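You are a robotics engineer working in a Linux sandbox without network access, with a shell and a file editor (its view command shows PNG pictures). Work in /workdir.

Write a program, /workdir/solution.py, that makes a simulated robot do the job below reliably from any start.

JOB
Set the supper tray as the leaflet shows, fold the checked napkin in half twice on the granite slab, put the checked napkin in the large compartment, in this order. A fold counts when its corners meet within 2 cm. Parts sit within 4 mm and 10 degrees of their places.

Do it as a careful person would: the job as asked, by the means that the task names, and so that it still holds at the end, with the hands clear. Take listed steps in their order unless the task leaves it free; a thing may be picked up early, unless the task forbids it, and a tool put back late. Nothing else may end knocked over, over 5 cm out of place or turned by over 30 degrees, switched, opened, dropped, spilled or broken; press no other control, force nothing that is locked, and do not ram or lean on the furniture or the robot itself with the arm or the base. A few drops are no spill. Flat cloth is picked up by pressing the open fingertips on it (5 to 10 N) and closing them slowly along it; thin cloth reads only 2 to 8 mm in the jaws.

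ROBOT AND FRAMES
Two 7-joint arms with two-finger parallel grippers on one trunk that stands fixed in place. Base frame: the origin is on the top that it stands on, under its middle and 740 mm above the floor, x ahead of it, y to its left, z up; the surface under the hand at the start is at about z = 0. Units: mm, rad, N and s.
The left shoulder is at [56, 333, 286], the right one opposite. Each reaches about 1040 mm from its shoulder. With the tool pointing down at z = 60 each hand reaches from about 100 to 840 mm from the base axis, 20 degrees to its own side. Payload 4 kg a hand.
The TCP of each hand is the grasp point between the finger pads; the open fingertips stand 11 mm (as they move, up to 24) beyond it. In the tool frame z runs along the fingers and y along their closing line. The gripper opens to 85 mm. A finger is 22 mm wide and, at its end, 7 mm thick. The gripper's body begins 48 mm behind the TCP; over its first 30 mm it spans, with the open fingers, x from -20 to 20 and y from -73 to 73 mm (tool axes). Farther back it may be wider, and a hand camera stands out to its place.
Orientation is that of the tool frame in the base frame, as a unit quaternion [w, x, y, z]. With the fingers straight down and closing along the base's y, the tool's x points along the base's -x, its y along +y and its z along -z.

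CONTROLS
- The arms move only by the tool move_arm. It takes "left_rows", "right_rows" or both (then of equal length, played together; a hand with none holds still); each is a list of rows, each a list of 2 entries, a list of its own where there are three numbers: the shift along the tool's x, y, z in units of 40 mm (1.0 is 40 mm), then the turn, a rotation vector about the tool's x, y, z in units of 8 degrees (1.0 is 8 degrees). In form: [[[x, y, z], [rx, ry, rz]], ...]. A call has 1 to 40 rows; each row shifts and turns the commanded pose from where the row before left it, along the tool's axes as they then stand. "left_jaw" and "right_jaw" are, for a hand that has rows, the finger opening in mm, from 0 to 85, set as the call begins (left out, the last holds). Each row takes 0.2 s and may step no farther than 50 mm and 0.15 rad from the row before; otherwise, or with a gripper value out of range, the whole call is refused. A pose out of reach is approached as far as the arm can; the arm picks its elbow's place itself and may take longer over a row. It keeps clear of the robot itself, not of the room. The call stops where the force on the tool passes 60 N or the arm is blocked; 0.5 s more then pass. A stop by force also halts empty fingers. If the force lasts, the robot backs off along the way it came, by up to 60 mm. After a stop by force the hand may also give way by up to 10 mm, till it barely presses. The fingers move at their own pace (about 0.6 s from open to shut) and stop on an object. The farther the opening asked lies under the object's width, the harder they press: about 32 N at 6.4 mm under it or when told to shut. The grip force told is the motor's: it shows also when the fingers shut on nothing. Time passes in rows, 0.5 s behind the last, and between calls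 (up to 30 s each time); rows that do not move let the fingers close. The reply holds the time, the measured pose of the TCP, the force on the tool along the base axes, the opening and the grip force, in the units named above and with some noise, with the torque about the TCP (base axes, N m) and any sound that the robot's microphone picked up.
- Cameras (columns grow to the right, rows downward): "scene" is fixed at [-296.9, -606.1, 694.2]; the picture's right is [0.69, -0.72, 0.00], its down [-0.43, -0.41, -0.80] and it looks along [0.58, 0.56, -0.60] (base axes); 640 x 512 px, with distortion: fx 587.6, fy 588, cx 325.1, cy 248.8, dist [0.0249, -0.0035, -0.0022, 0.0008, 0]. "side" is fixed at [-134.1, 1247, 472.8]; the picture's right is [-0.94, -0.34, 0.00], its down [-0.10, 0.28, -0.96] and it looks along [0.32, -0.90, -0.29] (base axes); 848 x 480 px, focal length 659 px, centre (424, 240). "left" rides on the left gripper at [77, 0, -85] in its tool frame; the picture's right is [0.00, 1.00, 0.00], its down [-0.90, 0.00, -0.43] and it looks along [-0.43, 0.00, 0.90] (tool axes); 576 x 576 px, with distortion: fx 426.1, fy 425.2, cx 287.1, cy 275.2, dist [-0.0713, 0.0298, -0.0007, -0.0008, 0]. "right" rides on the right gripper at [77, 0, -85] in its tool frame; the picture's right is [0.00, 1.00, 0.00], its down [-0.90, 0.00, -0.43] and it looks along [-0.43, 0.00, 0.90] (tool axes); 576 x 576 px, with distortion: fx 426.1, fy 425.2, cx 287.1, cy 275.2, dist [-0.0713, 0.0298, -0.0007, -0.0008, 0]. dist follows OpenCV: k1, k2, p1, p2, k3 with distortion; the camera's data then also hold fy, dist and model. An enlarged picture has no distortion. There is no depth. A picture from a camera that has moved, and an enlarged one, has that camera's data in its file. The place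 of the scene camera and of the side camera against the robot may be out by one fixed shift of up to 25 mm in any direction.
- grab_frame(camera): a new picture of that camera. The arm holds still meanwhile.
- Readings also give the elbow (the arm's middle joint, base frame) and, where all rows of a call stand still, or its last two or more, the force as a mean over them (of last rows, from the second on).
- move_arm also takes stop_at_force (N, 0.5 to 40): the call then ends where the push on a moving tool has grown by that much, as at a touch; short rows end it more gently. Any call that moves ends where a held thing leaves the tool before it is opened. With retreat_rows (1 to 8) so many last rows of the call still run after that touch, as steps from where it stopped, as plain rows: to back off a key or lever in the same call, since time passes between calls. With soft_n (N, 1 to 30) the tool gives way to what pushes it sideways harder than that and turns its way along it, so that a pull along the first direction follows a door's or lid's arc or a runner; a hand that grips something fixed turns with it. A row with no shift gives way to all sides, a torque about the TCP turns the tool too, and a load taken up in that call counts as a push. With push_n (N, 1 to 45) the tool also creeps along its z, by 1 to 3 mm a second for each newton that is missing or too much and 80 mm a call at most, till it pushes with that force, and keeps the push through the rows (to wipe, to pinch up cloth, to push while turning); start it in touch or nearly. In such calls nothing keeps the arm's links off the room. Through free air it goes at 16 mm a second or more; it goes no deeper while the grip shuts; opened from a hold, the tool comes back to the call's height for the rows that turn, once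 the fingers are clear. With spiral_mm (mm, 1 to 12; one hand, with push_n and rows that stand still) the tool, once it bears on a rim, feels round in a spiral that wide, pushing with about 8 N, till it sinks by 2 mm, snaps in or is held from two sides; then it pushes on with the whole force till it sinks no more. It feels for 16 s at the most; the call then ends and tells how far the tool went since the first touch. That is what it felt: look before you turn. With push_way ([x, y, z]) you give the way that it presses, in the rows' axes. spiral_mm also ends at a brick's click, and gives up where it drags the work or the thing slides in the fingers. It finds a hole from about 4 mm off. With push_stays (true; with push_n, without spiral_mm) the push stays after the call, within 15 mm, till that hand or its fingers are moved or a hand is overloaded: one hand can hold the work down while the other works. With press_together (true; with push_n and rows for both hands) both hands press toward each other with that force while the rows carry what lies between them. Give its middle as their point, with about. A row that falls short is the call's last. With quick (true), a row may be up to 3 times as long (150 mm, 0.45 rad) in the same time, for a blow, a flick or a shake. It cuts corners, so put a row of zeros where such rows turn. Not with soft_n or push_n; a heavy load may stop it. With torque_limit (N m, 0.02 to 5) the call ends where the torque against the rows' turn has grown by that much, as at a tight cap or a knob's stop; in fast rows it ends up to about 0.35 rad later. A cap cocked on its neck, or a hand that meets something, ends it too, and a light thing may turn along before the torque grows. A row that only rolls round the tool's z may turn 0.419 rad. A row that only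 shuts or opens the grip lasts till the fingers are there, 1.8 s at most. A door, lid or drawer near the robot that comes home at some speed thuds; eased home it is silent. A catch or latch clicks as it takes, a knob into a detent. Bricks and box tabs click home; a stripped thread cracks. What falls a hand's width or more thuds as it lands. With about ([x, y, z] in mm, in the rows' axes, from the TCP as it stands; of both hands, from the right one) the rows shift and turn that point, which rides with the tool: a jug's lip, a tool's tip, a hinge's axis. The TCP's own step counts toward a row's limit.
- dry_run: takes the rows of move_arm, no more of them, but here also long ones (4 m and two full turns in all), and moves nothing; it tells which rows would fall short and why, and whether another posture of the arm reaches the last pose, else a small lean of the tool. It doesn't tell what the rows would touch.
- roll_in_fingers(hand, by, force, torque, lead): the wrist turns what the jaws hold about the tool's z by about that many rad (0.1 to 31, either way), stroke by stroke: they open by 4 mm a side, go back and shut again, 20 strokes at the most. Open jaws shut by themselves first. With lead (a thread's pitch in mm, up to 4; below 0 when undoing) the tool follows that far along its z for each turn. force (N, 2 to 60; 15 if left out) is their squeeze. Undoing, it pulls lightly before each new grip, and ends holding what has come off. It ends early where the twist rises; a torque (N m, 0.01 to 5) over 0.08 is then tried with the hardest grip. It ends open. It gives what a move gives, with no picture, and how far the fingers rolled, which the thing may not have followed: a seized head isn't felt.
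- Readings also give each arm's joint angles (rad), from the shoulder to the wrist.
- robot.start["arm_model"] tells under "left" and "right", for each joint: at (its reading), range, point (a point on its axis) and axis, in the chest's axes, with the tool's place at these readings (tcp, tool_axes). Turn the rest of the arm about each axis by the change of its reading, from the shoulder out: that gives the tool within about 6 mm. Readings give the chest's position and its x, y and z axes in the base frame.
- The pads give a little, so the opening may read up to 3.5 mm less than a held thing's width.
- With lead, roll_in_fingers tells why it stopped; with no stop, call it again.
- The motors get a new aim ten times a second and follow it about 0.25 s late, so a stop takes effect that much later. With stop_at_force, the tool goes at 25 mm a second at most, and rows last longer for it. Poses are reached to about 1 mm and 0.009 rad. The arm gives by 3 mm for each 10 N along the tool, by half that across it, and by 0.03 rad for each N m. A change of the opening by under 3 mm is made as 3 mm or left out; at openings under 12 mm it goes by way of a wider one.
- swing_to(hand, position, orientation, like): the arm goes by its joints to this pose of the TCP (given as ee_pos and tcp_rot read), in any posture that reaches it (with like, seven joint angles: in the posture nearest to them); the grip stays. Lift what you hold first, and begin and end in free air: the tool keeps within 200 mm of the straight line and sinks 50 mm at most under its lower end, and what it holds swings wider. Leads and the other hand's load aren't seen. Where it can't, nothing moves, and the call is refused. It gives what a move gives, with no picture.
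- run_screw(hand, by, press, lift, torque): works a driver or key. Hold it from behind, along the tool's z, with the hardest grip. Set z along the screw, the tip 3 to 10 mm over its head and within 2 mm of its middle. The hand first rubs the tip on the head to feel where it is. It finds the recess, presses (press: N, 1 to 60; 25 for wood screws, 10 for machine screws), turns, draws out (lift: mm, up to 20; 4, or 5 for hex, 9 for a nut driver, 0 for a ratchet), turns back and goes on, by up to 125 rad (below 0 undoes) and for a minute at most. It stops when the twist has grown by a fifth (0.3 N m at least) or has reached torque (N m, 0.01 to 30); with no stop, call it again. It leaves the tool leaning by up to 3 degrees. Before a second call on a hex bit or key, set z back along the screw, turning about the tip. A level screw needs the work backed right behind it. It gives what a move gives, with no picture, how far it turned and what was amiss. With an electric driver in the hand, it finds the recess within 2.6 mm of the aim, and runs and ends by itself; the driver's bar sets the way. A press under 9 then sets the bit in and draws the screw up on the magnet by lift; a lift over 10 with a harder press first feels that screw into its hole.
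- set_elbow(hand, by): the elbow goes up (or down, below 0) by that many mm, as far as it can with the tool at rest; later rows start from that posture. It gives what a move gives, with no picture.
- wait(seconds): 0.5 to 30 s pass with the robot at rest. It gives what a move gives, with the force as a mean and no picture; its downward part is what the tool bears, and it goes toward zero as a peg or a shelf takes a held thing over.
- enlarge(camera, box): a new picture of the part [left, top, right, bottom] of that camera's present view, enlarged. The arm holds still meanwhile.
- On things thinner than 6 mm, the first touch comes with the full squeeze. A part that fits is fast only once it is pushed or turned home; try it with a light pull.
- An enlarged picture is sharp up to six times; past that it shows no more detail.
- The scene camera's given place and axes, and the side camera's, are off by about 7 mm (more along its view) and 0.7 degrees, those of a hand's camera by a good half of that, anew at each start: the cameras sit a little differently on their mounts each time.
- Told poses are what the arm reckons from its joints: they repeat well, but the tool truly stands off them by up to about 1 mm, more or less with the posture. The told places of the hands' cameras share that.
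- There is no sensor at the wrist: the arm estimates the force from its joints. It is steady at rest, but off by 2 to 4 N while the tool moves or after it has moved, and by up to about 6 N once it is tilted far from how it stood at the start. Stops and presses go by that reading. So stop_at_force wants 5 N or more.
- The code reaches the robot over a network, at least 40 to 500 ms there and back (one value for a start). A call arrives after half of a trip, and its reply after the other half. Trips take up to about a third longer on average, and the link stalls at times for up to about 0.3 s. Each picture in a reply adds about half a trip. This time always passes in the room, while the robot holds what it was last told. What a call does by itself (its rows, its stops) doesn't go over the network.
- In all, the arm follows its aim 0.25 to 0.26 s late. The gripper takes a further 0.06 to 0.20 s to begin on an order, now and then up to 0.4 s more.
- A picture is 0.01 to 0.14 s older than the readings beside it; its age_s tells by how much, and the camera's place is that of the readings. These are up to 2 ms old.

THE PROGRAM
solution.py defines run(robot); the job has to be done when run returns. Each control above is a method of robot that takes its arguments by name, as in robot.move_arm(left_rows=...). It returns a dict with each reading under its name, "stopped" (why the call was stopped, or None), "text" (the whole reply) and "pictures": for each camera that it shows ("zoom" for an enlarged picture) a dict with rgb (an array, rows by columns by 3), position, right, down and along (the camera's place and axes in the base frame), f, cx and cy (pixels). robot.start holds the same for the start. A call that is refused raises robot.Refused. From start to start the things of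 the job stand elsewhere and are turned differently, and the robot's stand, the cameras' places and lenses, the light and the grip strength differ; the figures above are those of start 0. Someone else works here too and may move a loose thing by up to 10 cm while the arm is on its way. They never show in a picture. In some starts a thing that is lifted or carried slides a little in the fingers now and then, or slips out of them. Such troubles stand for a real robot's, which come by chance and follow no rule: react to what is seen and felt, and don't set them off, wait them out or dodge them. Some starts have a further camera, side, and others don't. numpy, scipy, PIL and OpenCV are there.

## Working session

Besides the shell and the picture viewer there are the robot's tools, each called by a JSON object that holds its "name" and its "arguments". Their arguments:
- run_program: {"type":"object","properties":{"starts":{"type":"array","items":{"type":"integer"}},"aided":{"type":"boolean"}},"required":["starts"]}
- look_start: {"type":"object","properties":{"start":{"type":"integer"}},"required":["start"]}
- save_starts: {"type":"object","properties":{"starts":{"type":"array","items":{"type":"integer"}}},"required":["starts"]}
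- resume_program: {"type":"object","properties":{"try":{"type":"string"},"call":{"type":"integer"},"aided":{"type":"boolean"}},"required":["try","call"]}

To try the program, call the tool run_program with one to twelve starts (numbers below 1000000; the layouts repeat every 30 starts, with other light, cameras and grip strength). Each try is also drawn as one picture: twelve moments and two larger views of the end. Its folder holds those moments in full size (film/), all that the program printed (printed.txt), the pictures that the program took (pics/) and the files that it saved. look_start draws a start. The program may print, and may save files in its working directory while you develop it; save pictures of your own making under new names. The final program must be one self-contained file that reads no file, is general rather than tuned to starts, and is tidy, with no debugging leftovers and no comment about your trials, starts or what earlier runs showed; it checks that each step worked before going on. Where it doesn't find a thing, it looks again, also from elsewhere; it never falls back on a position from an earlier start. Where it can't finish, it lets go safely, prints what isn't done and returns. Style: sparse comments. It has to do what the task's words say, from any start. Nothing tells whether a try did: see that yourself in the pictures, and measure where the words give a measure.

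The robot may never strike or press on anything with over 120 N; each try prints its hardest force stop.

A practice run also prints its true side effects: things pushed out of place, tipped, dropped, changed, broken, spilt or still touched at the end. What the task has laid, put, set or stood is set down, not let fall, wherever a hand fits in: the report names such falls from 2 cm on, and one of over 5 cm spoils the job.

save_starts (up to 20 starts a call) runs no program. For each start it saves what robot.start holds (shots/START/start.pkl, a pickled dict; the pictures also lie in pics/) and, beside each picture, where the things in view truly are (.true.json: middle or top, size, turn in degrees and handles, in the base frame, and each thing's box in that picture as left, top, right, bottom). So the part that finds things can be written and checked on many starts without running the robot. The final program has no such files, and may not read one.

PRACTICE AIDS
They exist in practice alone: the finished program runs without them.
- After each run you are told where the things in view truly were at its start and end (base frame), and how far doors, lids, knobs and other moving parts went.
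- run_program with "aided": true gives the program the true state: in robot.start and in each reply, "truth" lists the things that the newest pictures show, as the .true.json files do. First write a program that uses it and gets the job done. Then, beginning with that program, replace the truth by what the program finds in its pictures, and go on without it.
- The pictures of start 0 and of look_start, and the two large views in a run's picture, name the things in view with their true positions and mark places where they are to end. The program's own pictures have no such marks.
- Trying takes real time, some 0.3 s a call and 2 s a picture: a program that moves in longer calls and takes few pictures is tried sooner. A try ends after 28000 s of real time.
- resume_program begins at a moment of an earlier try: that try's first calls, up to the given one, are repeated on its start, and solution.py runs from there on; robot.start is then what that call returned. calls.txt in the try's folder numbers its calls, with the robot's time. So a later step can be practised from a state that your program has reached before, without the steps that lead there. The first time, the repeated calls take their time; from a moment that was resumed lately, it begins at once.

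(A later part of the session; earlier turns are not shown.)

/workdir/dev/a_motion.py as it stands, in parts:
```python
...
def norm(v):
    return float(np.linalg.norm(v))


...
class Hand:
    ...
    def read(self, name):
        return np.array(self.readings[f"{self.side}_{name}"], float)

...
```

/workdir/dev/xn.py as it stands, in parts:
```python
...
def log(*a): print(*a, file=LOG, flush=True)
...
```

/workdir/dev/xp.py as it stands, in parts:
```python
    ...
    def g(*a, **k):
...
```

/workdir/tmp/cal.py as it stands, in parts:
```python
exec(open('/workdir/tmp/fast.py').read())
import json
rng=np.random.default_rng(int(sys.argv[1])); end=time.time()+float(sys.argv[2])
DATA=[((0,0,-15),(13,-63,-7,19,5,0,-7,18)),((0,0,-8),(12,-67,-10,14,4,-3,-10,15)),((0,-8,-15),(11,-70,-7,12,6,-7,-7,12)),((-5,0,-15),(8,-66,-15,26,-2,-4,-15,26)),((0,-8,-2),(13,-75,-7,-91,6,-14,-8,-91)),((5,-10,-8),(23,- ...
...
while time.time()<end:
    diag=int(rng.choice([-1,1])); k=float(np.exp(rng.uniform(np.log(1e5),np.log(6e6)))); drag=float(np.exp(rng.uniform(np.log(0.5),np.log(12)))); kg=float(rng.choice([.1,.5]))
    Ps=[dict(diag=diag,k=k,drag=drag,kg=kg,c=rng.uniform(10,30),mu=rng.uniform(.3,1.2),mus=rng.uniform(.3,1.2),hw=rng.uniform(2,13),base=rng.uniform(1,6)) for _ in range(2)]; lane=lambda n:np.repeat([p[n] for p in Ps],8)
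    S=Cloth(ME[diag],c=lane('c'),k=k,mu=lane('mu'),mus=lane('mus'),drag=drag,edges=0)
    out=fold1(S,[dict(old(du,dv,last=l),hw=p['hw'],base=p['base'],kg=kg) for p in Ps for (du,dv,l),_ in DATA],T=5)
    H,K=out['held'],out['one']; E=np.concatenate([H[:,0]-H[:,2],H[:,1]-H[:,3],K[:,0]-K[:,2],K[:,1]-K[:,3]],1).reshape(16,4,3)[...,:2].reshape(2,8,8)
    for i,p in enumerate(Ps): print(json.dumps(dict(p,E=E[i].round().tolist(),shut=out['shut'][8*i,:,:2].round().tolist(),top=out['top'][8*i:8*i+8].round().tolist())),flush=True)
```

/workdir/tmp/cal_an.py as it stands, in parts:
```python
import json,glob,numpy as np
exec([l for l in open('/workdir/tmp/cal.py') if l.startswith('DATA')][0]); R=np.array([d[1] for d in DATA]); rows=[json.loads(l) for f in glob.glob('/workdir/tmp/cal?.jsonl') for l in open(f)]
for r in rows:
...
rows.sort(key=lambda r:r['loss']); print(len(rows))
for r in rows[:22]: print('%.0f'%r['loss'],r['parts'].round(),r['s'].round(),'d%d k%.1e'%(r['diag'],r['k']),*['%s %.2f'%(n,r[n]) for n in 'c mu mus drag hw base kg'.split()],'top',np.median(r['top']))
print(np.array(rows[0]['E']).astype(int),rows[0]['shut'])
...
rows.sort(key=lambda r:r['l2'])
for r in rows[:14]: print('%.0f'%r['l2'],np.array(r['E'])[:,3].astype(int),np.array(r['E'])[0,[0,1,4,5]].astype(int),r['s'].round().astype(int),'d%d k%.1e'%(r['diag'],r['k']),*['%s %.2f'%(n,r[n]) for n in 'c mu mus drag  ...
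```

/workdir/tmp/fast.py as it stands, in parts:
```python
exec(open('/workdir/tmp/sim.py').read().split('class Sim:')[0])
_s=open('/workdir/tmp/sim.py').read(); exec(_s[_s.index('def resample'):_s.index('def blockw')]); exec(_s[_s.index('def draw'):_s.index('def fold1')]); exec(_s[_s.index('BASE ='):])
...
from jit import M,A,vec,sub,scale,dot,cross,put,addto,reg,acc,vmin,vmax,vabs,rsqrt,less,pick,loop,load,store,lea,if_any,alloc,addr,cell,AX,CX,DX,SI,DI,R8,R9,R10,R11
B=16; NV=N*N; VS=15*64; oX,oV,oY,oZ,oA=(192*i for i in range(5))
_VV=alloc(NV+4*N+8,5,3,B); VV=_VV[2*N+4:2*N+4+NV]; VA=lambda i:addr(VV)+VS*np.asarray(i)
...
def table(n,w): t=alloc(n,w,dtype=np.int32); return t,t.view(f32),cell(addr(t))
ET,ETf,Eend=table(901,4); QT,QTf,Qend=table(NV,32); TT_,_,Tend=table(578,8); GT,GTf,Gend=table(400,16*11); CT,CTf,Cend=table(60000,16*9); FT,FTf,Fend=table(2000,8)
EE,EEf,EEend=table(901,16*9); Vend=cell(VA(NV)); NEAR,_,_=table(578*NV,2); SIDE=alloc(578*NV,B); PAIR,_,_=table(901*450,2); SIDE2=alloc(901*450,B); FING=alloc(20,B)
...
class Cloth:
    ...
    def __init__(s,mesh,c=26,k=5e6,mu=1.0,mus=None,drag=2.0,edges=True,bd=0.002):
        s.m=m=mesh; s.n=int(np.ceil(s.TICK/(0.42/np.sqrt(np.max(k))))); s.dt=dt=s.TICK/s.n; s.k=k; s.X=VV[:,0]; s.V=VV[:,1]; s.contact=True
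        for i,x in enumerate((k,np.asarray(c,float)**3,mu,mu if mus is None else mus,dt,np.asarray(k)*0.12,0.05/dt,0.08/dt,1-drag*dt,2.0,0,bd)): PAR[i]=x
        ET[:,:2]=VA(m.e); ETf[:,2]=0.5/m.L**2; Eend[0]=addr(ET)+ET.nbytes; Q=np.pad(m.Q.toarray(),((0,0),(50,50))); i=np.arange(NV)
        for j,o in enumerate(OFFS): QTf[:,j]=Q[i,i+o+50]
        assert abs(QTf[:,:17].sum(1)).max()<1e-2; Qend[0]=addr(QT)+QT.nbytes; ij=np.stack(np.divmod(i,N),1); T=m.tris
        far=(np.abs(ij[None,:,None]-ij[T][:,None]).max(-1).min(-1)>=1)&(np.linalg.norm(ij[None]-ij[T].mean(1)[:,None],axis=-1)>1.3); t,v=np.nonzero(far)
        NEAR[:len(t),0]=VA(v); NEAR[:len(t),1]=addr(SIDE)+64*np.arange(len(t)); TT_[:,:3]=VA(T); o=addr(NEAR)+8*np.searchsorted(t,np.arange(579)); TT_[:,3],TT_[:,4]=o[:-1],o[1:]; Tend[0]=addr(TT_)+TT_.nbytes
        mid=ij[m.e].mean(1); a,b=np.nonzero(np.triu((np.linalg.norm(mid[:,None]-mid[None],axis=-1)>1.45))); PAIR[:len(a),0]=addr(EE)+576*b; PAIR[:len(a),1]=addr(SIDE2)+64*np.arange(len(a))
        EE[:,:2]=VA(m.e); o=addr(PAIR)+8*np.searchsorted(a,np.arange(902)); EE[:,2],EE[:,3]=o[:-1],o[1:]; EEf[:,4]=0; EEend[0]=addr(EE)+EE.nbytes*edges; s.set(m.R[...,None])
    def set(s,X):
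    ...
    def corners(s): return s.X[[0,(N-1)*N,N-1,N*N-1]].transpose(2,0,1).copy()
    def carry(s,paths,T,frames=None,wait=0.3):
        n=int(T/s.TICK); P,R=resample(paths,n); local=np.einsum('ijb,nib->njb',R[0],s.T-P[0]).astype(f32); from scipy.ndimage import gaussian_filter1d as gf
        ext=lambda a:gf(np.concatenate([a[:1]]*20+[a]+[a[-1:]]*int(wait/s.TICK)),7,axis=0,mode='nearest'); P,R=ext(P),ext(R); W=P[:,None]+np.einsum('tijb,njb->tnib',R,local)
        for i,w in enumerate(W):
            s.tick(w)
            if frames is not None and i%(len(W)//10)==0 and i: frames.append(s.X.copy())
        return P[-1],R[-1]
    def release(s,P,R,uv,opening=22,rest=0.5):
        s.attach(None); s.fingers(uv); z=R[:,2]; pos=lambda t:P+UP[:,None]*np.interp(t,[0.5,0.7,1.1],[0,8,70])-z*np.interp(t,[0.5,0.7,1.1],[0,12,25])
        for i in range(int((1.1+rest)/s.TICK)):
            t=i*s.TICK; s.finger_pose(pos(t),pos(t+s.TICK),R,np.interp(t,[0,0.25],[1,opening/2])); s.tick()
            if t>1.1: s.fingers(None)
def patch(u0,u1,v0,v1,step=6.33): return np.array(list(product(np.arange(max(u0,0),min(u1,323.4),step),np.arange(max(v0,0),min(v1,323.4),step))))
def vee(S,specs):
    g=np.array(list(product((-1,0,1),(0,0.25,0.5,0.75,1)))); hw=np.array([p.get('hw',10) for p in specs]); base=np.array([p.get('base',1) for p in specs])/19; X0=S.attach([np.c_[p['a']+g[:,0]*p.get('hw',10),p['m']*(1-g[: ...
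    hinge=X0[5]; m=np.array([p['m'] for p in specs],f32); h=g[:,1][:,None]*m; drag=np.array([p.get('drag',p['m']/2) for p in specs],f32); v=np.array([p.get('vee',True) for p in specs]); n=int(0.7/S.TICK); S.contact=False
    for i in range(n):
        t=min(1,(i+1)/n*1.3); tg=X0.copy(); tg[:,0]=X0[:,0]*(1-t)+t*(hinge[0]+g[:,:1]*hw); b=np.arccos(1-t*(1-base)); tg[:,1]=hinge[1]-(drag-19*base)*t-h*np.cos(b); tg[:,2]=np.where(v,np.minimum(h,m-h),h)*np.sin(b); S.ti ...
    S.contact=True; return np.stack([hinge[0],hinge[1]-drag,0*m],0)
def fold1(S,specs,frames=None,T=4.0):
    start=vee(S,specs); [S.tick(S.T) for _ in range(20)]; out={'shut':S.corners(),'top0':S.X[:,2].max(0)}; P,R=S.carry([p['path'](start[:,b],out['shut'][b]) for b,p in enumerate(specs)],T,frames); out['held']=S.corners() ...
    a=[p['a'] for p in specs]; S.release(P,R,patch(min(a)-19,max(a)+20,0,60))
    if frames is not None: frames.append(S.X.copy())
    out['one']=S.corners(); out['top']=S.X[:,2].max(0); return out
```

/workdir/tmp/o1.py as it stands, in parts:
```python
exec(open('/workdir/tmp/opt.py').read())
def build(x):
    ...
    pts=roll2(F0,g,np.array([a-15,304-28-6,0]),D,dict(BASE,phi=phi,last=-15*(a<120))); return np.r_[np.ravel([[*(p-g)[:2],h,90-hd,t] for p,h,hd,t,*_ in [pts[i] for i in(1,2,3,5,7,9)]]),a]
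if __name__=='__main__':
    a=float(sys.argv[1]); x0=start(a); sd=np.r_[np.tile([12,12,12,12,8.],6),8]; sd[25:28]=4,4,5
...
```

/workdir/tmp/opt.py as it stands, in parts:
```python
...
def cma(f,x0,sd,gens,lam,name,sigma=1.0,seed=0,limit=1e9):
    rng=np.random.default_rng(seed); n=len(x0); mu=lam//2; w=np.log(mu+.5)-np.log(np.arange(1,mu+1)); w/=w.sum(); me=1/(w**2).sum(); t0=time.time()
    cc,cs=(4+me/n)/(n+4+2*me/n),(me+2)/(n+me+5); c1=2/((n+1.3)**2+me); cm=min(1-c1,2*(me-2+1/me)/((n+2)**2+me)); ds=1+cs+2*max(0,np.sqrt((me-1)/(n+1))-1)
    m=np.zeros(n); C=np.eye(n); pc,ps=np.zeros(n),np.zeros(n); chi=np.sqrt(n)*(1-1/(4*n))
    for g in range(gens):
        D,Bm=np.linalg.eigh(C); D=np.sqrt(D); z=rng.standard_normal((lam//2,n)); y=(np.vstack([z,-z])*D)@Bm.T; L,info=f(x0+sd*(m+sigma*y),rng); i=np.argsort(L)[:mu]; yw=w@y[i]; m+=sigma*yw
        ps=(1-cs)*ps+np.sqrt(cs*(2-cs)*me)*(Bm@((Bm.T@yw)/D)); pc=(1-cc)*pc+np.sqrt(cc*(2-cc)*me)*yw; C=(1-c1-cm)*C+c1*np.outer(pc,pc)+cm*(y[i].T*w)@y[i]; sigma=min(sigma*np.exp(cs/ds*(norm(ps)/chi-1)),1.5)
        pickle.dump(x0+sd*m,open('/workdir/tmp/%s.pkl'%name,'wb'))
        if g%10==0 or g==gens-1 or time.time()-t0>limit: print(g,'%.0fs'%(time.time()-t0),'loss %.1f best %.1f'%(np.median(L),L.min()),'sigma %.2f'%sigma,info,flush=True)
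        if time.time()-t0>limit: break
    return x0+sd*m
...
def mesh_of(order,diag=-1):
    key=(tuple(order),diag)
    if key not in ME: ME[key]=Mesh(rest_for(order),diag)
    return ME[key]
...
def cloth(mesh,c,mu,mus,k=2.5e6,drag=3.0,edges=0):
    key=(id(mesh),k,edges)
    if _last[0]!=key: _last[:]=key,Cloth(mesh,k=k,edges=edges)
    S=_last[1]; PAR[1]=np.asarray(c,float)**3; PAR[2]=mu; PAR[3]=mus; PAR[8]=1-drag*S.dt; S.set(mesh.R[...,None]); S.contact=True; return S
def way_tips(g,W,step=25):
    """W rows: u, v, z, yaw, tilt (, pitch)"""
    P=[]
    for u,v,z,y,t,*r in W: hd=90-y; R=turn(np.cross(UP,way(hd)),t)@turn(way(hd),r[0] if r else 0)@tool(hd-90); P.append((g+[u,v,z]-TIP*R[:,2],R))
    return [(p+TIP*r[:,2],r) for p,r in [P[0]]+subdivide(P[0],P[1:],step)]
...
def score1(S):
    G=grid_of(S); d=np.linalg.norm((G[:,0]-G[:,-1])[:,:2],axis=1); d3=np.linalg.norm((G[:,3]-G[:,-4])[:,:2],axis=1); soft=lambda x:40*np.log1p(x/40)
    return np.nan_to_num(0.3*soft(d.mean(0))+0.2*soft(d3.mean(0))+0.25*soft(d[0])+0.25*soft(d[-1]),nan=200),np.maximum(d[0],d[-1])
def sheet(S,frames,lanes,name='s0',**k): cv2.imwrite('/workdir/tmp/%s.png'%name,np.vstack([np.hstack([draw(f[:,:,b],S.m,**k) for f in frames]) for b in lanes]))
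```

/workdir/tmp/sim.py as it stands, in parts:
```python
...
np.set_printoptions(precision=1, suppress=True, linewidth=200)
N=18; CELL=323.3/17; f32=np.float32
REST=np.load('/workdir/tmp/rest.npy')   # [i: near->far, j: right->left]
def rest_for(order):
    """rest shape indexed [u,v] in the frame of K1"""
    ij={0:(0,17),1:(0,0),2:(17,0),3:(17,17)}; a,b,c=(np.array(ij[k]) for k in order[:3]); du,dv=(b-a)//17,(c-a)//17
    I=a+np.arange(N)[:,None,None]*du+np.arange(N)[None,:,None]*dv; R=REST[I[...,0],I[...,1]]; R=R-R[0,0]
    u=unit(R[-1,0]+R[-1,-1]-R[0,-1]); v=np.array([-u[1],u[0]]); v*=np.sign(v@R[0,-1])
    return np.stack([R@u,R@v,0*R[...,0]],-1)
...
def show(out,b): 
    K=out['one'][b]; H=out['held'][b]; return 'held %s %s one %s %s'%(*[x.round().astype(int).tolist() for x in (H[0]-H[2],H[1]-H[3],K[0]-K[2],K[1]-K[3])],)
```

View /workdir/tmp/m1.png

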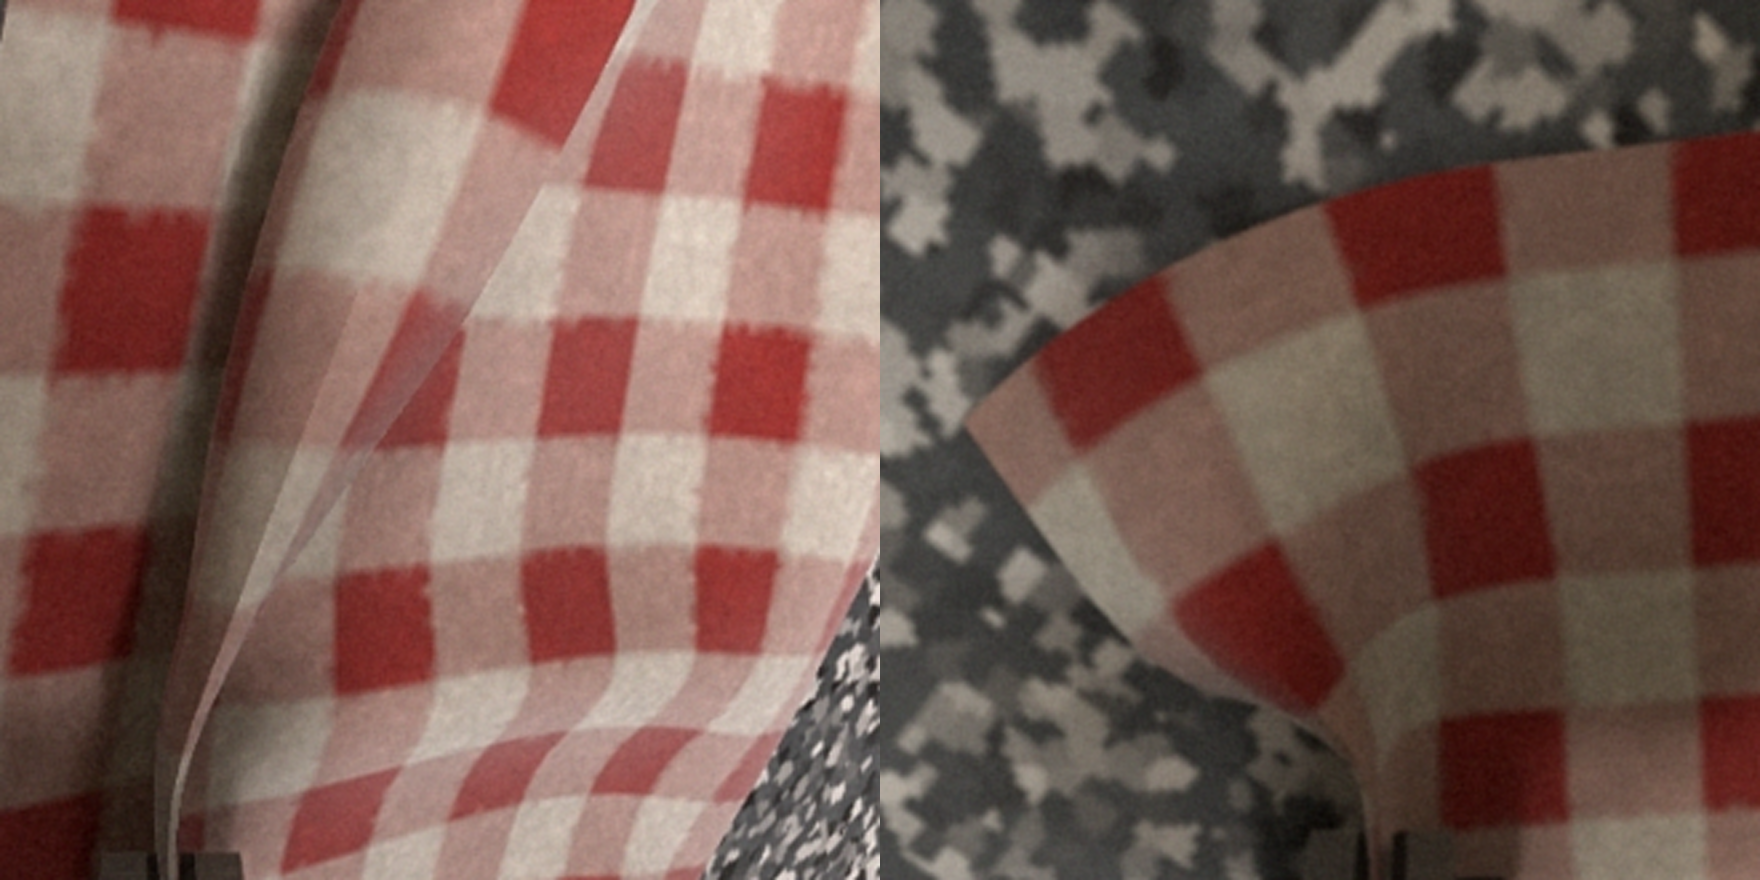

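```bash
cd /workdir; python - <<'EOF'
s=open('tmp/sim.py').read()
s=s.replace("N=18; CELL=323.3/17; f32=np.float32","import os; N=int(os.environ.get('N',18)); CELL=323.3/(N-1); f32=np.float32")
s=s.replace("def rest_for(order):","from scipy.interpolate import RectBivariateSpline as RB\nREST=np.stack([RB(*[np.linspace(0,1,18)]*2,REST[...,c])(*[np.linspace(0,1,N)]*2) for c in(0,1)],-1)\ndef rest_for(order):")
s=s.replace("ij={0:(0,17),1:(0,0),2:(17,0),3:(17,17)}","n=N-1; ij={0:(0,n),1:(0,0),2:(n,0),3:(n,n)}").replace("(b-a)//17,(c-a)//17","(b-a)//n,(c-a)//n")
open('tmp/sim.py','w').write(s)
s=open('tmp/fast.py').read()
s=s.replace("B=16; NV=N*N;","B=16; NV=N*N; NE=(N-1)*(3*N-1); NT=2*(N-1)**2;").replace("table(901,","table(NE,").replace("table(578,","table(NT,").replace("578*NV","NT*NV").replace("901*450","NE*NE//2*(N<25)+1").replace("np.arange(579)","np.arange(NT+1)").replace("np.arange(902)","np.arange(NE+1)")
s=s.replace("16.5**2","(0.8*CELL+1.3)**2").replace("24.0**2","(1.26*CELL)**2").replace("8000.0","0.06*CELL**4").replace("((0,0),(50,50))","((0,0),(90,90))").replace("i+o+50","i+o+90").replace("max()<1e-2","max()<1e-1")
s=s.replace("; PAIR[:len(a),0]=","; a,b=a[:len(a)*edges],b[:len(a)*edges]; PAIR[:len(a),0]=")
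open('tmp/fast.py','w').write(s)
s=open('tmp/jit.py').read().replace("160<<20","400<<20"); open('tmp/jit.py','w').write(s)
s=open('tmp/cal.py').read()
s=s.replace("np.log(1e5),np.log(6e6)","np.log(1e6),np.log(5e6)").replace("c=rng.uniform(10,30),mu=rng.uniform(.3,1.2),mus=rng.uniform(.3,1.2)","N=N,m=rng.uniform(28,40),c=rng.uniform(10,24),mu=rng.uniform(.25,.7),mus=rng.uniform(.5,1.2)").replace("base=p['base'],","base=p['base'],m=p['m'],")
s=s.replace("top=out['top'][8*i:8*i+8].round().tolist()","top=out['top'][8*i:8*i+8].round().tolist(),top0=float(out['top0'][8*i])")
open('tmp/cal.py','w').write(s)
s=open('tmp/cal_an.py').read().replace("'d%d k%.1e'%(r['diag'],r['k'])","'N%d m%d d%d k%.1e'%(r.get('N',18),r.get('m',38),r['diag'],r['k'])").replace("rows[:22]","rows[:12]").replace("rows[:14]","rows[:12]"); open('tmp/cal_an.py','w').write(s)
EOF
export OMP_NUM_THREADS=1; (N=22 python tmp/cal.py 3 200 > tmp/cal3.jsonl;N=25 python tmp/cal.py 4 280 > tmp/cal4.jsonl) & N=31 python tmp/cal.py 5 480 > tmp/cal5.jsonl; wait; wc -l tmp/cal?.jsonl; python tmp/cal_an.py
```

```text
    658 tmp/cal1.jsonl
    656 tmp/cal2.jsonl
    184 tmp/cal3.jsonl
    166 tmp/cal4.jsonl
    126 tmp/cal5.jsonl
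   1790 total
1790
60 [ 8. 15.  5. 17.] [11.  9.  5.  5.] N25 m29 d-1 k3.0e+06 c 16.12 mu 0.44 mus 0.85 drag 9.17 hw 7.69 base 1.43 kg 0.10 top 14.0
63 [13. 15.  7. 15.] [12.  8.  2.  3.] N25 m28 d-1 k4.5e+06 c 20.41 mu 0.46 mus 0.84 drag 0.67 hw 2.98 base 1.10 kg 0.50 top 14.0
65 [10. 16. 10. 16.] [12.  8.  3.  4.] N31 m32 d-1 k3.9e+06 c 21.02 mu 0.43 mus 0.82 drag 7.10 hw 3.17 base 1.19 kg 0.50 top 12.5
65 [13. 16.  9. 17.] [14.  5.  2.  1.] N18 m38 d-1 k2.7e+06 c 29.62 mu 0.41 mus 1.08 drag 1.01 hw 8.89 base 1.63 kg 0.50 top 23.0
65 [12. 16.  9. 15.] [12.  8.  3.  4.] N22 m31 d-1 k2.6e+06 c 19.89 mu 0.41 mus 0.64 drag 0.56 hw 2.03 base 2.31 kg 0.50 top 16.0
66 [ 9. 18.  7. 18.] [11.  8.  3.  4.] N22 m30 d-1 k4.5e+06 c 18.81 mu 0.58 mus 0.95 drag 7.78 hw 2.79 base 1.31 kg 0.10 top 22.5
68 [10. 17. 10. 19.] [14.  4.  3.  1.] N18 m38 d-1 k5.7e+06 c 28.58 mu 0.35 mus 0.95 drag 3.58 hw 8.83 base 2.22 kg 0.10 top 24.0
69 [ 9. 15.  8. 16.] [13. 11.  9.  8.] N25 m30 d-1 k3.2e+06 c 18.94 mu 0.50 mus 0.95 drag 11.44 hw 8.13 base 4.43 kg 0.10 top 14.0
70 [ 8. 18.  9. 16.] [14. 10.  7.  7.] N22 m31 d-1 k2.2e+06 c 23.88 mu 0.58 mus 0.80 drag 0.66 hw 4.19 base 1.61 kg 0.10 top 17.0
71 [ 5. 15.  8. 16.] [15. 13. 14. 12.] N31 m30 d-1 k3.2e+06 c 19.24 mu 0.62 mus 1.17 drag 5.30 hw 2.23 base 1.95 kg 0.10 top 11.5
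72 [10. 16. 10. 16.] [13. 10.  8.  7.] N31 m28 d-1 k4.5e+06 c 22.01 mu 0.62 mus 0.60 drag 9.42 hw 7.80 base 2.29 kg 0.50 top 14.5
72 [11. 17.  8. 17.] [13. 10.  6.  8.] N22 m35 d-1 k1.2e+06 c 23.19 mu 0.58 mus 1.15 drag 1.18 hw 8.43 base 1.02 kg 0.50 top 16.5
[[ 12 -60  -3  15   0   1  -1  14]
 [ 11 -58  -1  11   3   1   2   9]
 [ 12 -68  -3   8   1  -8   0   5]
 [  8 -61  -9  23  -4   0  -6  23]
 [ 11 -65   1   0   3 -10   2   0]
 [ 15 -66   4  -5   5  -9   5  -5]
 [  8 -65  -7  14  -2  -7  -4  12]
 [ 12 -62  -3  12   2   0   1  10]] [[7.0, -14.0], [324.0, -6.0], [-15.0, 309.0], [309.0, 318.0]]

17 [  3  -7   0   4 -67 -16 -50   2] [ 20 -64  14  14] [25  8  6  5] N25 m39 d-1 k2.0e+06 c 18.01 mu 0.27 mus 0.64 drag 0.62 hw 12.36 base 5.79 top 14.5
19 [ 20  19 -21  20 -22 -21 -23  12] [ 11 -58   9  24] [17 11  9  9] N18 m38 d-1 k7.7e+05 c 24.95 mu 0.49 mus 1.05 drag 0.73 hw 9.15 base 5.09 top 20.0
20 [ 23   2   2  17 -24 -16 -15  16] [ 12 -57   5  13] [14  4  3  1] N18 m38 d-1 k5.7e+06 c 28.58 mu 0.35 mus 0.95 drag 3.58 hw 8.83 base 2.22 top 24.0
20 [ 23  22 -19  21 -20 -20 -19  19] [  9 -60  11  28] [20 14 15 14] N18 m38 d-1 k5.2e+05 c 29.28 mu 0.60 mus 0.87 drag 4.58 hw 6.49 base 5.74 top 20.0
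20 [ 16   9  20  32 -85   6  26  19] [  9 -56  -2  -5] [13  8  7  6] N22 m33 d1 k2.1e+06 c 19.06 mu 0.39 mus 0.65 drag 7.53 hw 3.17 base 5.02 top 16.0
20 [17 15 10 27  8  0 22 15] [ 11 -62  -1   3] [15 13 14 12] N31 m30 d-1 k3.2e+06 c 19.24 mu 0.62 mus 1.17 drag 5.30 hw 2.23 base 1.95 top 11.5
20 [ 24  19   0  25 -21  -9  -5  20] [  9 -58   9  24] [16 10  9  8] N18 m38 d-1 k1.1e+06 c 26.04 mu 0.50 mus 0.91 drag 6.60 hw 7.68 base 5.34 top 18.0
21 [  1  -3  14  16 -97  -3  17   5] [ 13 -61   1 -13] [13  8  6  6] N22 m31 d1 k3.3e+06 c 22.45 mu 0.26 mus 0.59 drag 1.77 hw 5.24 base 4.71 top 16.0
21 [14 13  6 23  4 -6 17 12] [ 10 -62   2   5] [18 13 19 14] N31 m32 d-1 k1.2e+06 c 21.82 mu 0.47 mus 0.88 drag 1.08 hw 5.20 base 3.75 top 14.0
21 [ 21  15 -19  10 -20 -20 -20   3] [ 11 -57   9  25] [19 13 13 13] N18 m38 d-1 k4.5e+05 c 24.23 mu 0.48 mus 0.87 drag 1.11 hw 11.02 base 5.66 top 20.0
21 [ 21  17  10  23 -40  -3  11  19] [ 10 -56   7  18] [18  9  8  7] N18 m38 d-1 k1.7e+06 c 22.04 mu 0.50 mus 1.14 drag 6.41 hw 3.23 base 5.95 top 19.5
21 [21 20  3 23 -2 -8 12 17] [ 11 -62   8  21] [19 11 12 10] N18 m38 d-1 k1.1e+06 c 27.38 mu 0.67 mus 1.11 drag 2.98 hw 5.02 base 3.02 top 19.5
```

```bash
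cd /workdir; cat > tmp/cal2.py <<'EOF'
exec(open('/workdir/tmp/opt.py').read())
exec([l for l in open('/workdir/tmp/cal.py') if l.startswith('DATA')][0]); R=np.array([d[1] for d in DATA]); rng=np.random.default_rng(int(sys.argv[1])); end=time.time()+float(sys.argv[2])
while time.time()<end:
    diag=int(rng.choice([-1,-1,1])); k=4e6; drag=float(rng.uniform(.5,6)); kg=float(rng.choice([.1,.5]))
    Ps=[dict(diag=diag,k=k,drag=drag,kg=kg,N=N,m=2*CELL-2+rng.uniform(-1,5),c=rng.uniform(9,18),mu=rng.uniform(.2,.55),mus=rng.uniform(.3,1.1),hw=rng.uniform(2,13),base=rng.uniform(.8,3),pd=rng.uniform(17,23)) for _ in range(2)]; lane=lambda n:np.repeat([p[n] for p in Ps],8)
    S=cloth(mesh_of([3,0,2,1],diag),lane('c'),lane('mu'),lane('mus'),k,drag)
    out=fold1(S,[dict(old(du,dv,last=l),hw=p['hw'],base=p['base'],m=p['m']+2,drag=p['pd'],kg=kg) for p in Ps for (du,dv,l),_ in DATA],T=5)
    H,K=out['held'],out['one']; E=np.concatenate([H[:,0]-H[:,2],H[:,1]-H[:,3],K[:,0]-K[:,2],K[:,1]-K[:,3]],1).reshape(16,4,3)[...,:2].reshape(2,8,8)
    for i,p in enumerate(Ps): print(json.dumps(dict(p,E=E[i].round().tolist(),shut=out['shut'][8*i,:,:2].round().tolist(),top=out['top'][8*i:8*i+8].round().tolist())),flush=True)
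EOF
export OMP_NUM_THREADS=1; N=22 python tmp/cal2.py 6 400 > tmp/cal6.jsonl & N=25 python tmp/cal2.py 7 400 > tmp/cal7.jsonl; wait; sed -i "s/cal?.jsonl/cal[3-9].jsonl/;s/rows\[:12\]/rows[:9]/" tmp/cal_an.py; python tmp/cal_an.py
```

```text
1058
60 [ 8. 15.  5. 17.] [11.  9.  5.  5.] N25 m29 d-1 k3.0e+06 c 16.12 mu 0.44 mus 0.85 drag 9.17 hw 7.69 base 1.43 kg 0.10 top 14.0
62 [14. 14.  6. 16.] [12.  7.  3.  2.] N25 m27 d-1 k4.0e+06 c 17.90 mu 0.28 mus 0.43 drag 4.86 hw 8.74 base 0.90 kg 0.50 top 14.0
63 [13. 15.  7. 15.] [12.  8.  2.  3.] N25 m28 d-1 k4.5e+06 c 20.41 mu 0.46 mus 0.84 drag 0.67 hw 2.98 base 1.10 kg 0.50 top 14.0
65 [10. 16. 10. 16.] [12.  8.  3.  4.] N31 m32 d-1 k3.9e+06 c 21.02 mu 0.43 mus 0.82 drag 7.10 hw 3.17 base 1.19 kg 0.50 top 12.5
65 [11. 21.  5. 16.] [10.  7.  4.  2.] N22 m31 d-1 k4.0e+06 c 16.53 mu 0.40 mus 0.89 drag 3.93 hw 11.36 base 1.46 kg 0.10 top 17.0
65 [12. 16.  9. 15.] [12.  8.  3.  4.] N22 m31 d-1 k2.6e+06 c 19.89 mu 0.41 mus 0.64 drag 0.56 hw 2.03 base 2.31 kg 0.50 top 16.0
66 [ 9. 18.  7. 18.] [11.  8.  3.  4.] N22 m30 d-1 k4.5e+06 c 18.81 mu 0.58 mus 0.95 drag 7.78 hw 2.79 base 1.31 kg 0.10 top 22.5
66 [10. 17.  8. 17.] [11.  8.  3.  4.] N25 m29 d-1 k4.0e+06 c 15.85 mu 0.49 mus 0.91 drag 3.06 hw 9.78 base 2.67 kg 0.10 top 14.0
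66 [11. 18.  4. 20.] [12.  8.  3.  3.] N25 m24 d-1 k4.0e+06 c 17.16 mu 0.29 mus 0.55 drag 4.64 hw 11.16 base 2.16 kg 0.10 top 14.0
[[ 12 -60  -3  15   0   1  -1  14]
 [ 11 -58  -1  11   3   1   2   9]
 [ 12 -68  -3   8   1  -8   0   5]
 [  8 -61  -9  23  -4   0  -6  23]
 [ 11 -65   1   0   3 -10   2   0]
 [ 15 -66   4  -5   5  -9   5  -5]
 [  8 -65  -7  14  -2  -7  -4  12]
 [ 12 -62  -3  12   2   0   1  10]] [[7.0, -14.0], [324.0, -6.0], [-15.0, 309.0], [309.0, 318.0]]

17 [  3  -7   0   4 -67 -16 -50   2] [ 20 -64  14  14] [25  8  6  5] N25 m39 d-1 k2.0e+06 c 18.01 mu 0.27 mus 0.64 drag 0.62 hw 12.36 base 5.79 top 14.5
18 [ 20  14   4  22 -10  -7 -42  18] [ 13 -42  10 -44] [11  7  4  3] N22 m29 d-1 k4.0e+06 c 12.36 mu 0.43 mus 0.84 drag 4.86 hw 3.39 base 2.14 top 43.0
20 [ 16   9  20  32 -85   6  26  19] [  9 -56  -2  -5] [13  8  7  6] N22 m33 d1 k2.1e+06 c 19.06 mu 0.39 mus 0.65 drag 7.53 hw 3.17 base 5.02 top 16.0
20 [17 15 10 27  8  0 22 15] [ 11 -62  -1   3] [15 13 14 12] N31 m30 d-1 k3.2e+06 c 19.24 mu 0.62 mus 1.17 drag 5.30 hw 2.23 base 1.95 top 11.5
21 [  1  -3  14  16 -97  -3  17   5] [ 13 -61   1 -13] [13  8  6  6] N22 m31 d1 k3.3e+06 c 22.45 mu 0.26 mus 0.59 drag 1.77 hw 5.24 base 4.71 top 16.0
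21 [14 13  6 23  4 -6 17 12] [ 10 -62   2   5] [18 13 19 14] N31 m32 d-1 k1.2e+06 c 21.82 mu 0.47 mus 0.88 drag 1.08 hw 5.20 base 3.75 top 14.0
21 [20 16 12 28  4  0 20 17] [ 10 -61  -2   3] [13 11  9  8] N25 m30 d-1 k3.2e+06 c 18.94 mu 0.50 mus 0.95 drag 11.44 hw 8.13 base 4.43 top 14.0
21 [18 14  2 26 -2 -6  9 11] [  7 -57  -1   4] [14 13 12 12] N25 m29 d-1 k1.3e+06 c 20.32 mu 0.55 mus 0.86 drag 1.28 hw 5.06 base 5.31 top 13.0
21 [15 11  8 23  0 -5 14 12] [ 12 -60   0   1] [11  9  5  5] N25 m29 d-1 k3.0e+06 c 16.12 mu 0.44 mus 0.85 drag 9.17 hw 7.69 base 1.43 top 14.0
```

```bash
cd /workdir; cat > tmp/s2.py <<'EOF'
exec(open('/workdir/tmp/opt.py').read())
combos=list(product((14,18),(30,36,41,46),(-15,-2)))
S=cloth(mesh_of([3,0,2,1]),[c[0] for c in combos],.35,.75,3e6,1.5); fr=[]; t=time.time()
out=fold1(S,[dict(old(0,-8,last=c[2]),m=c[1],hw=11,base=2,kg=.2,drag=19) for c in combos],fr,T=5)
for b,c in enumerate(combos): print(c,out['shut'][b,0].round(),int(out['top0'][b]),show(out,b),'top',int(S.X[:,2,b].max()))
sheet(S,[fr[i] for i in(2,4,5,6,9,-1)],(4,5,12,13)); print(time.time()-t)
EOF
N=25 OMP_NUM_THREADS=1 python tmp/s2.py; ls -ld --time-style=+%H:%M:%S runs/019_* runs/020_* runs/021_* | awk '{printf "%s ",$6}'
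```

```text
(14, 30, -15) [  5. -10.   0.] 14 held [12, -59, 4] [1, 0, 2] one [57, -65, 4] [2, 0, 2] top 13
(14, 30, -2) [  5. -10.   0.] 14 held [25, -68, 4] [19, -47, 0] one [21, -17, 2] [19, -48, 0] top 16
(14, 36, -15) [ 7. -4. -0.] 17 held [21, -69, 4] [1, 12, 8] one [69, -65, 4] [3, 11, 0] top 13
(14, 36, -2) [ 7. -4. -0.] 17 held [18, -62, 4] [8, -6, 8] one [83, -87, 4] [9, -3, 1] top 13
(14, 41, -15) [1. 6. 0.] 19 held [10, -66, 4] [-25, -84, 15] one [4, -50, 4] [-22, -91, 15] top 41
(14, 41, -2) [1. 6. 0.] 19 held [5, -55, 6] [-2, -3, 4] one [-3, 3, 2] [-5, 24, 0] top 13
(14, 46, -15) [-1. 18. -0.] 25 held [33, -61, 5] [11, -13, 19] one [43, -71, 4] [13, 6, 0] top 33
(14, 46, -2) [-1. 18. -0.] 25 held [28, -60, 4] [-5, 4, 10] one [29, 0, 2] [16, 0, 0] top 33
(18, 30, -15) [  7. -13.   0.] 14 held [11, -61, 8] [1, 2, 2] one [4, -7, -3] [4, 0, 2] top 13
(18, 30, -2) [  7. -13.   0.] 14 held [15, -63, 16] [9, -17, 1] one [12, -13, 2] [12, -23, 1] top 15
(18, 36, -15) [ 7. -9.  0.] 17 held [16, -69, 8] [-1, 12, 2] one [4, 4, 1] [4, 10, 1] top 13
(18, 36, -2) [ 7. -9.  0.] 17 held [18, -66, 10] [11, -13, 1] one [13, -2, 2] [12, -14, 0] top 14
(18, 41, -15) [0. 8. 0.] 19 held [11, -65, 4] [-4, 20, 11] one [-2, 3, 2] [-3, 21, 0] top 14
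(18, 41, -2) [0. 8. 0.] 19 held [13, -62, 5] [9, -9, 12] one [10, 0, 3] [9, -4, 1] top 13
(18, 46, -15) [ 1. 11.  0.] 25 held [9, -56, 4] [2, -24, 4] one [6, -62, 4] [2, -26, 5] top 18
(18, 46, -2) [ 1. 11.  0.] 25 held [12, -48, 5] [12, -48, 4] one [15, -56, 4] [15, -55, 4] top 18
3.8632469177246094
04:42:32 04:41:44 04:43:45 04:43:48 04:42:55 04:41:15 04:39:27 04:42:42 04:44:14 04:43:31 04:38:33 04:42:55 05:02:02 05:02:30 04:58:17 04:58:58 04:58:02 04:59:28 04:58:15 04:59:09 04:58:06 04:59:23 05:00:18 05:03:22 05:17:02 05:16:02 05:12:03 05:12:42 05:17:28 05:12:37 05:18:01 05:18:27 05:12:28 05:13:06 05:12:56 05:16:54 
```

View /workdir/tmp/s0.png

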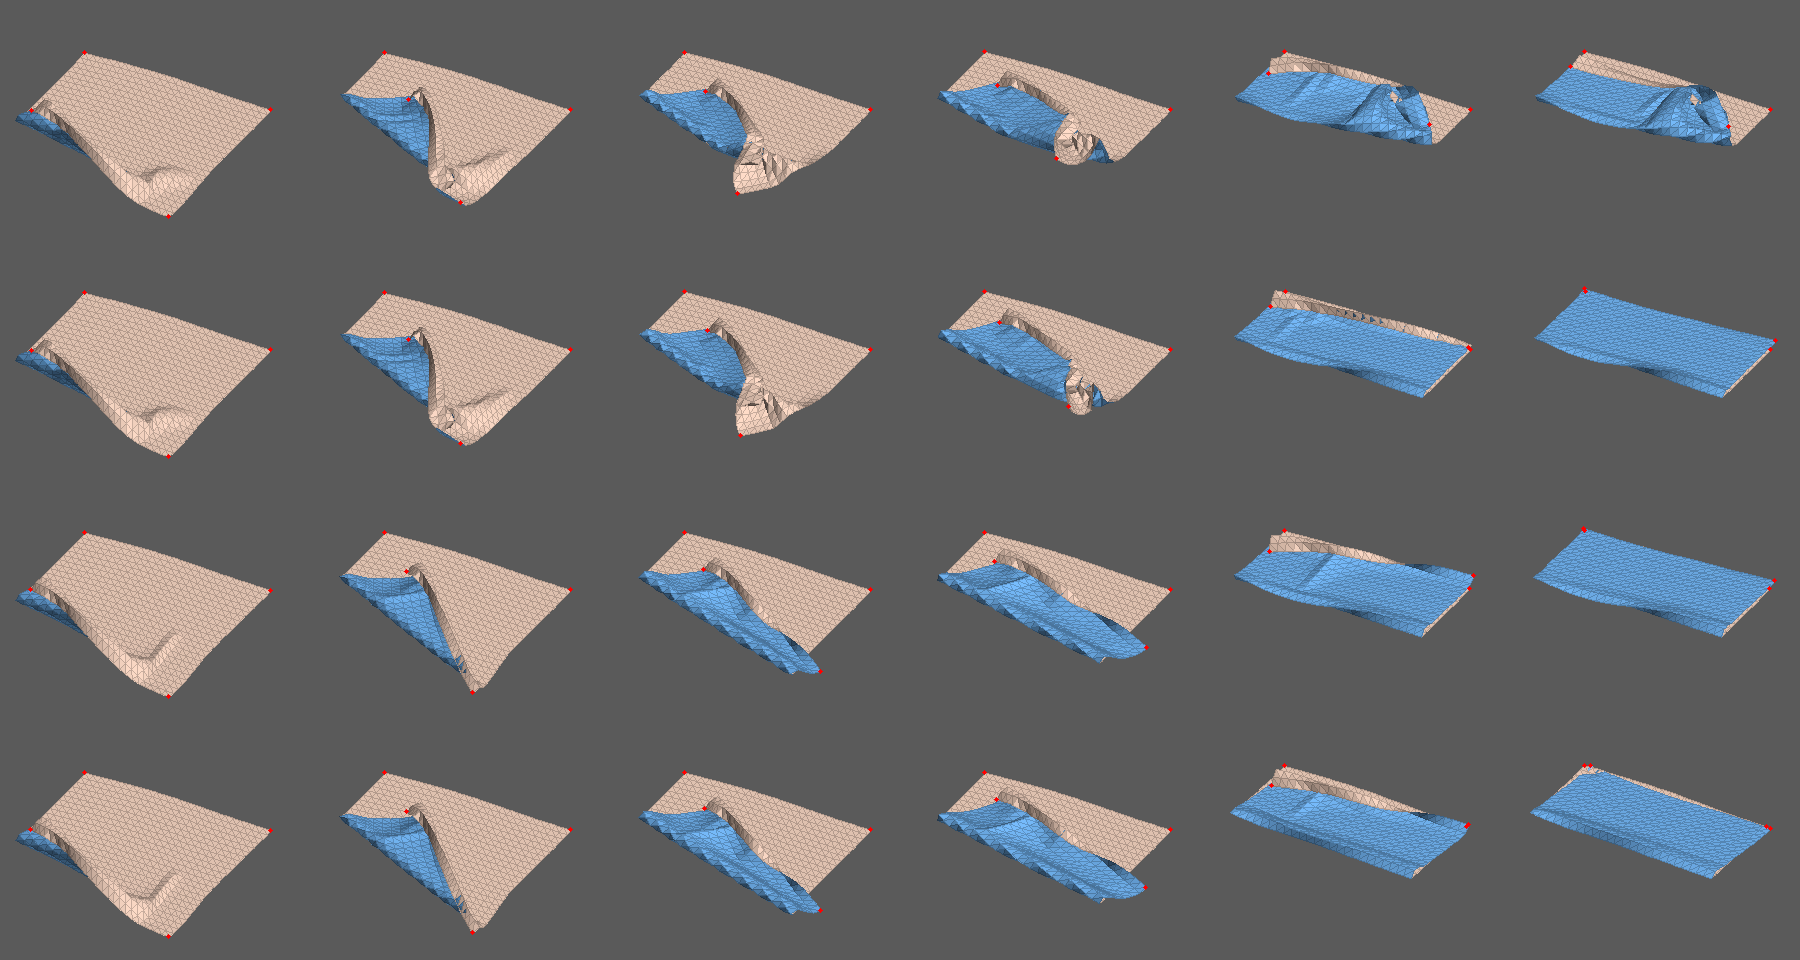

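```bash
cd /workdir; python - <<'EOF'
s=open('tmp/opt.py').read()
s=s.replace("z=rng.standard_normal((lam//2,n)); y=(np.vstack([z,-z])*D)@Bm.T","y=(rng.standard_normal((lam,n))*D)@Bm.T").replace("sigma=min(sigma*np.exp(cs/ds*(norm(ps)/chi-1)),1.5)","sigma=np.clip(sigma*np.exp(cs/ds*(norm(ps)/chi-1)),0.3,1.5)")
s+='''
def rows_carry(S,paths,frames=None,wait=0.25):
    n=max(map(len,paths)); return S.carry([[p[0]]*(n-len(p))+p for p in paths],0.2*(n-1),frames,wait)
'''
open('tmp/opt.py','w').write(s)
EOF
cat > tmp/o2.py <<'EOF'
exec(open('/workdir/tmp/opt.py').read())
def build(x):
    W=x[:25].reshape(5,5).copy(); W[:,2]=np.maximum(W[:,2],8); W[:,4]=np.clip(W[:,4],-20,[38,38,38,34,30]); return W
def domain(rng,n=None): return dict(c=rng.uniform(13.5,19,n),mu=rng.uniform(.3,.5,n),mus=rng.uniform(.6,1.0,n))
def evaluate(xs,rng,order=(1,2,0,3),frames=None,dom=None,same=False):
    S=cloth(mesh_of(order),**(dom or domain(rng)),k=2e6,drag=rng.uniform(1,5)); n=None if same else 16; hw,base,m,pd,da=(np.broadcast_to(rng.uniform(a,b,n),16) for a,b in((7,12),(1,3),(29,40),(18,22),(-3,3)))
    specs=[dict(a=x[25]+da[b],m=m[b],drag=pd[b],hw=hw[b],base=base[b],kg=.25) for b,x in enumerate(xs)]; g=vee(S,specs); out={}
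    P,R=rows_carry(S,[way_tips(g[:,b],[np.zeros(5),*(build(x)+np.linspace(0,1,5)[:,None]*[0,2*(36-m[b])*0.5,0,0,0])],np.clip(x[26],20,46)) for b,x in enumerate(xs)],frames); out['held']=S.corners(); a=[p['a'] for p in specs]; S.release(P,R,patch(min(a)-19,max(a)+20,0,50),rest=0.1)
    if frames is not None: frames.append(S.X.copy())
    out['one']=S.corners(); return S,out
def f(X,rng):
    L=np.zeros(len(X)); ok=[]
    for r in range(2):
        seed=rng.integers(1<<30)
        for i in range(0,len(X),16): S,_=evaluate(X[i:i+16],np.random.default_rng(seed),same=True); l,e=score1(S); L[i:i+16]+=l/2; ok+=list(e<20)
    for i,x in enumerate(X): W=x[:25].reshape(5,5); L[i]+=0.1*np.abs(W-build(x)).sum()+0.05*max(x[26]-46,0)+0.0005*(W[:,3]**2+W[:,4]**2).mean()
    return L,'ok %.2f'%np.mean(ok)
START={70:[[8,40,45,30,35],[60,140,30,45,38],[40,205,20,25,38],[10,245,20,0,34],[-12,258,12,-15,30]],150:[[-4,30,50,5,25],[5,130,45,5,30],[10,230,30,5,30],[0,250,20,-5,26],[-4,256,11,-5,22]]}
if __name__=='__main__':
    a=int(sys.argv[1]); x0=np.r_[np.ravel(START[a]),a,32]; sd=np.r_[np.tile([15,15,15,12,8.],5),10,6]; sd[20:23]=4,4,5
    x=cma(f,x0,sd,300,32,'o2_%d'%a,limit=float(sys.argv[2])); print(build(x).round().astype(int).tolist(),x[25:])
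EOF
export OMP_NUM_THREADS=1 N=22; nohup python tmp/o2.py 150 1100 > tmp/r1.txt 2>&1 & nohup python tmp/o2.py 70 1100 > tmp/r2.txt 2>&1 & sleep 60; cat tmp/r1.txt tmp/r2.txt
```

```text
0 10s loss 38.5 best 17.5 sigma 0.93 ok 0.03
0 10s loss 24.6 best 9.4 sigma 0.93 ok 0.16
```

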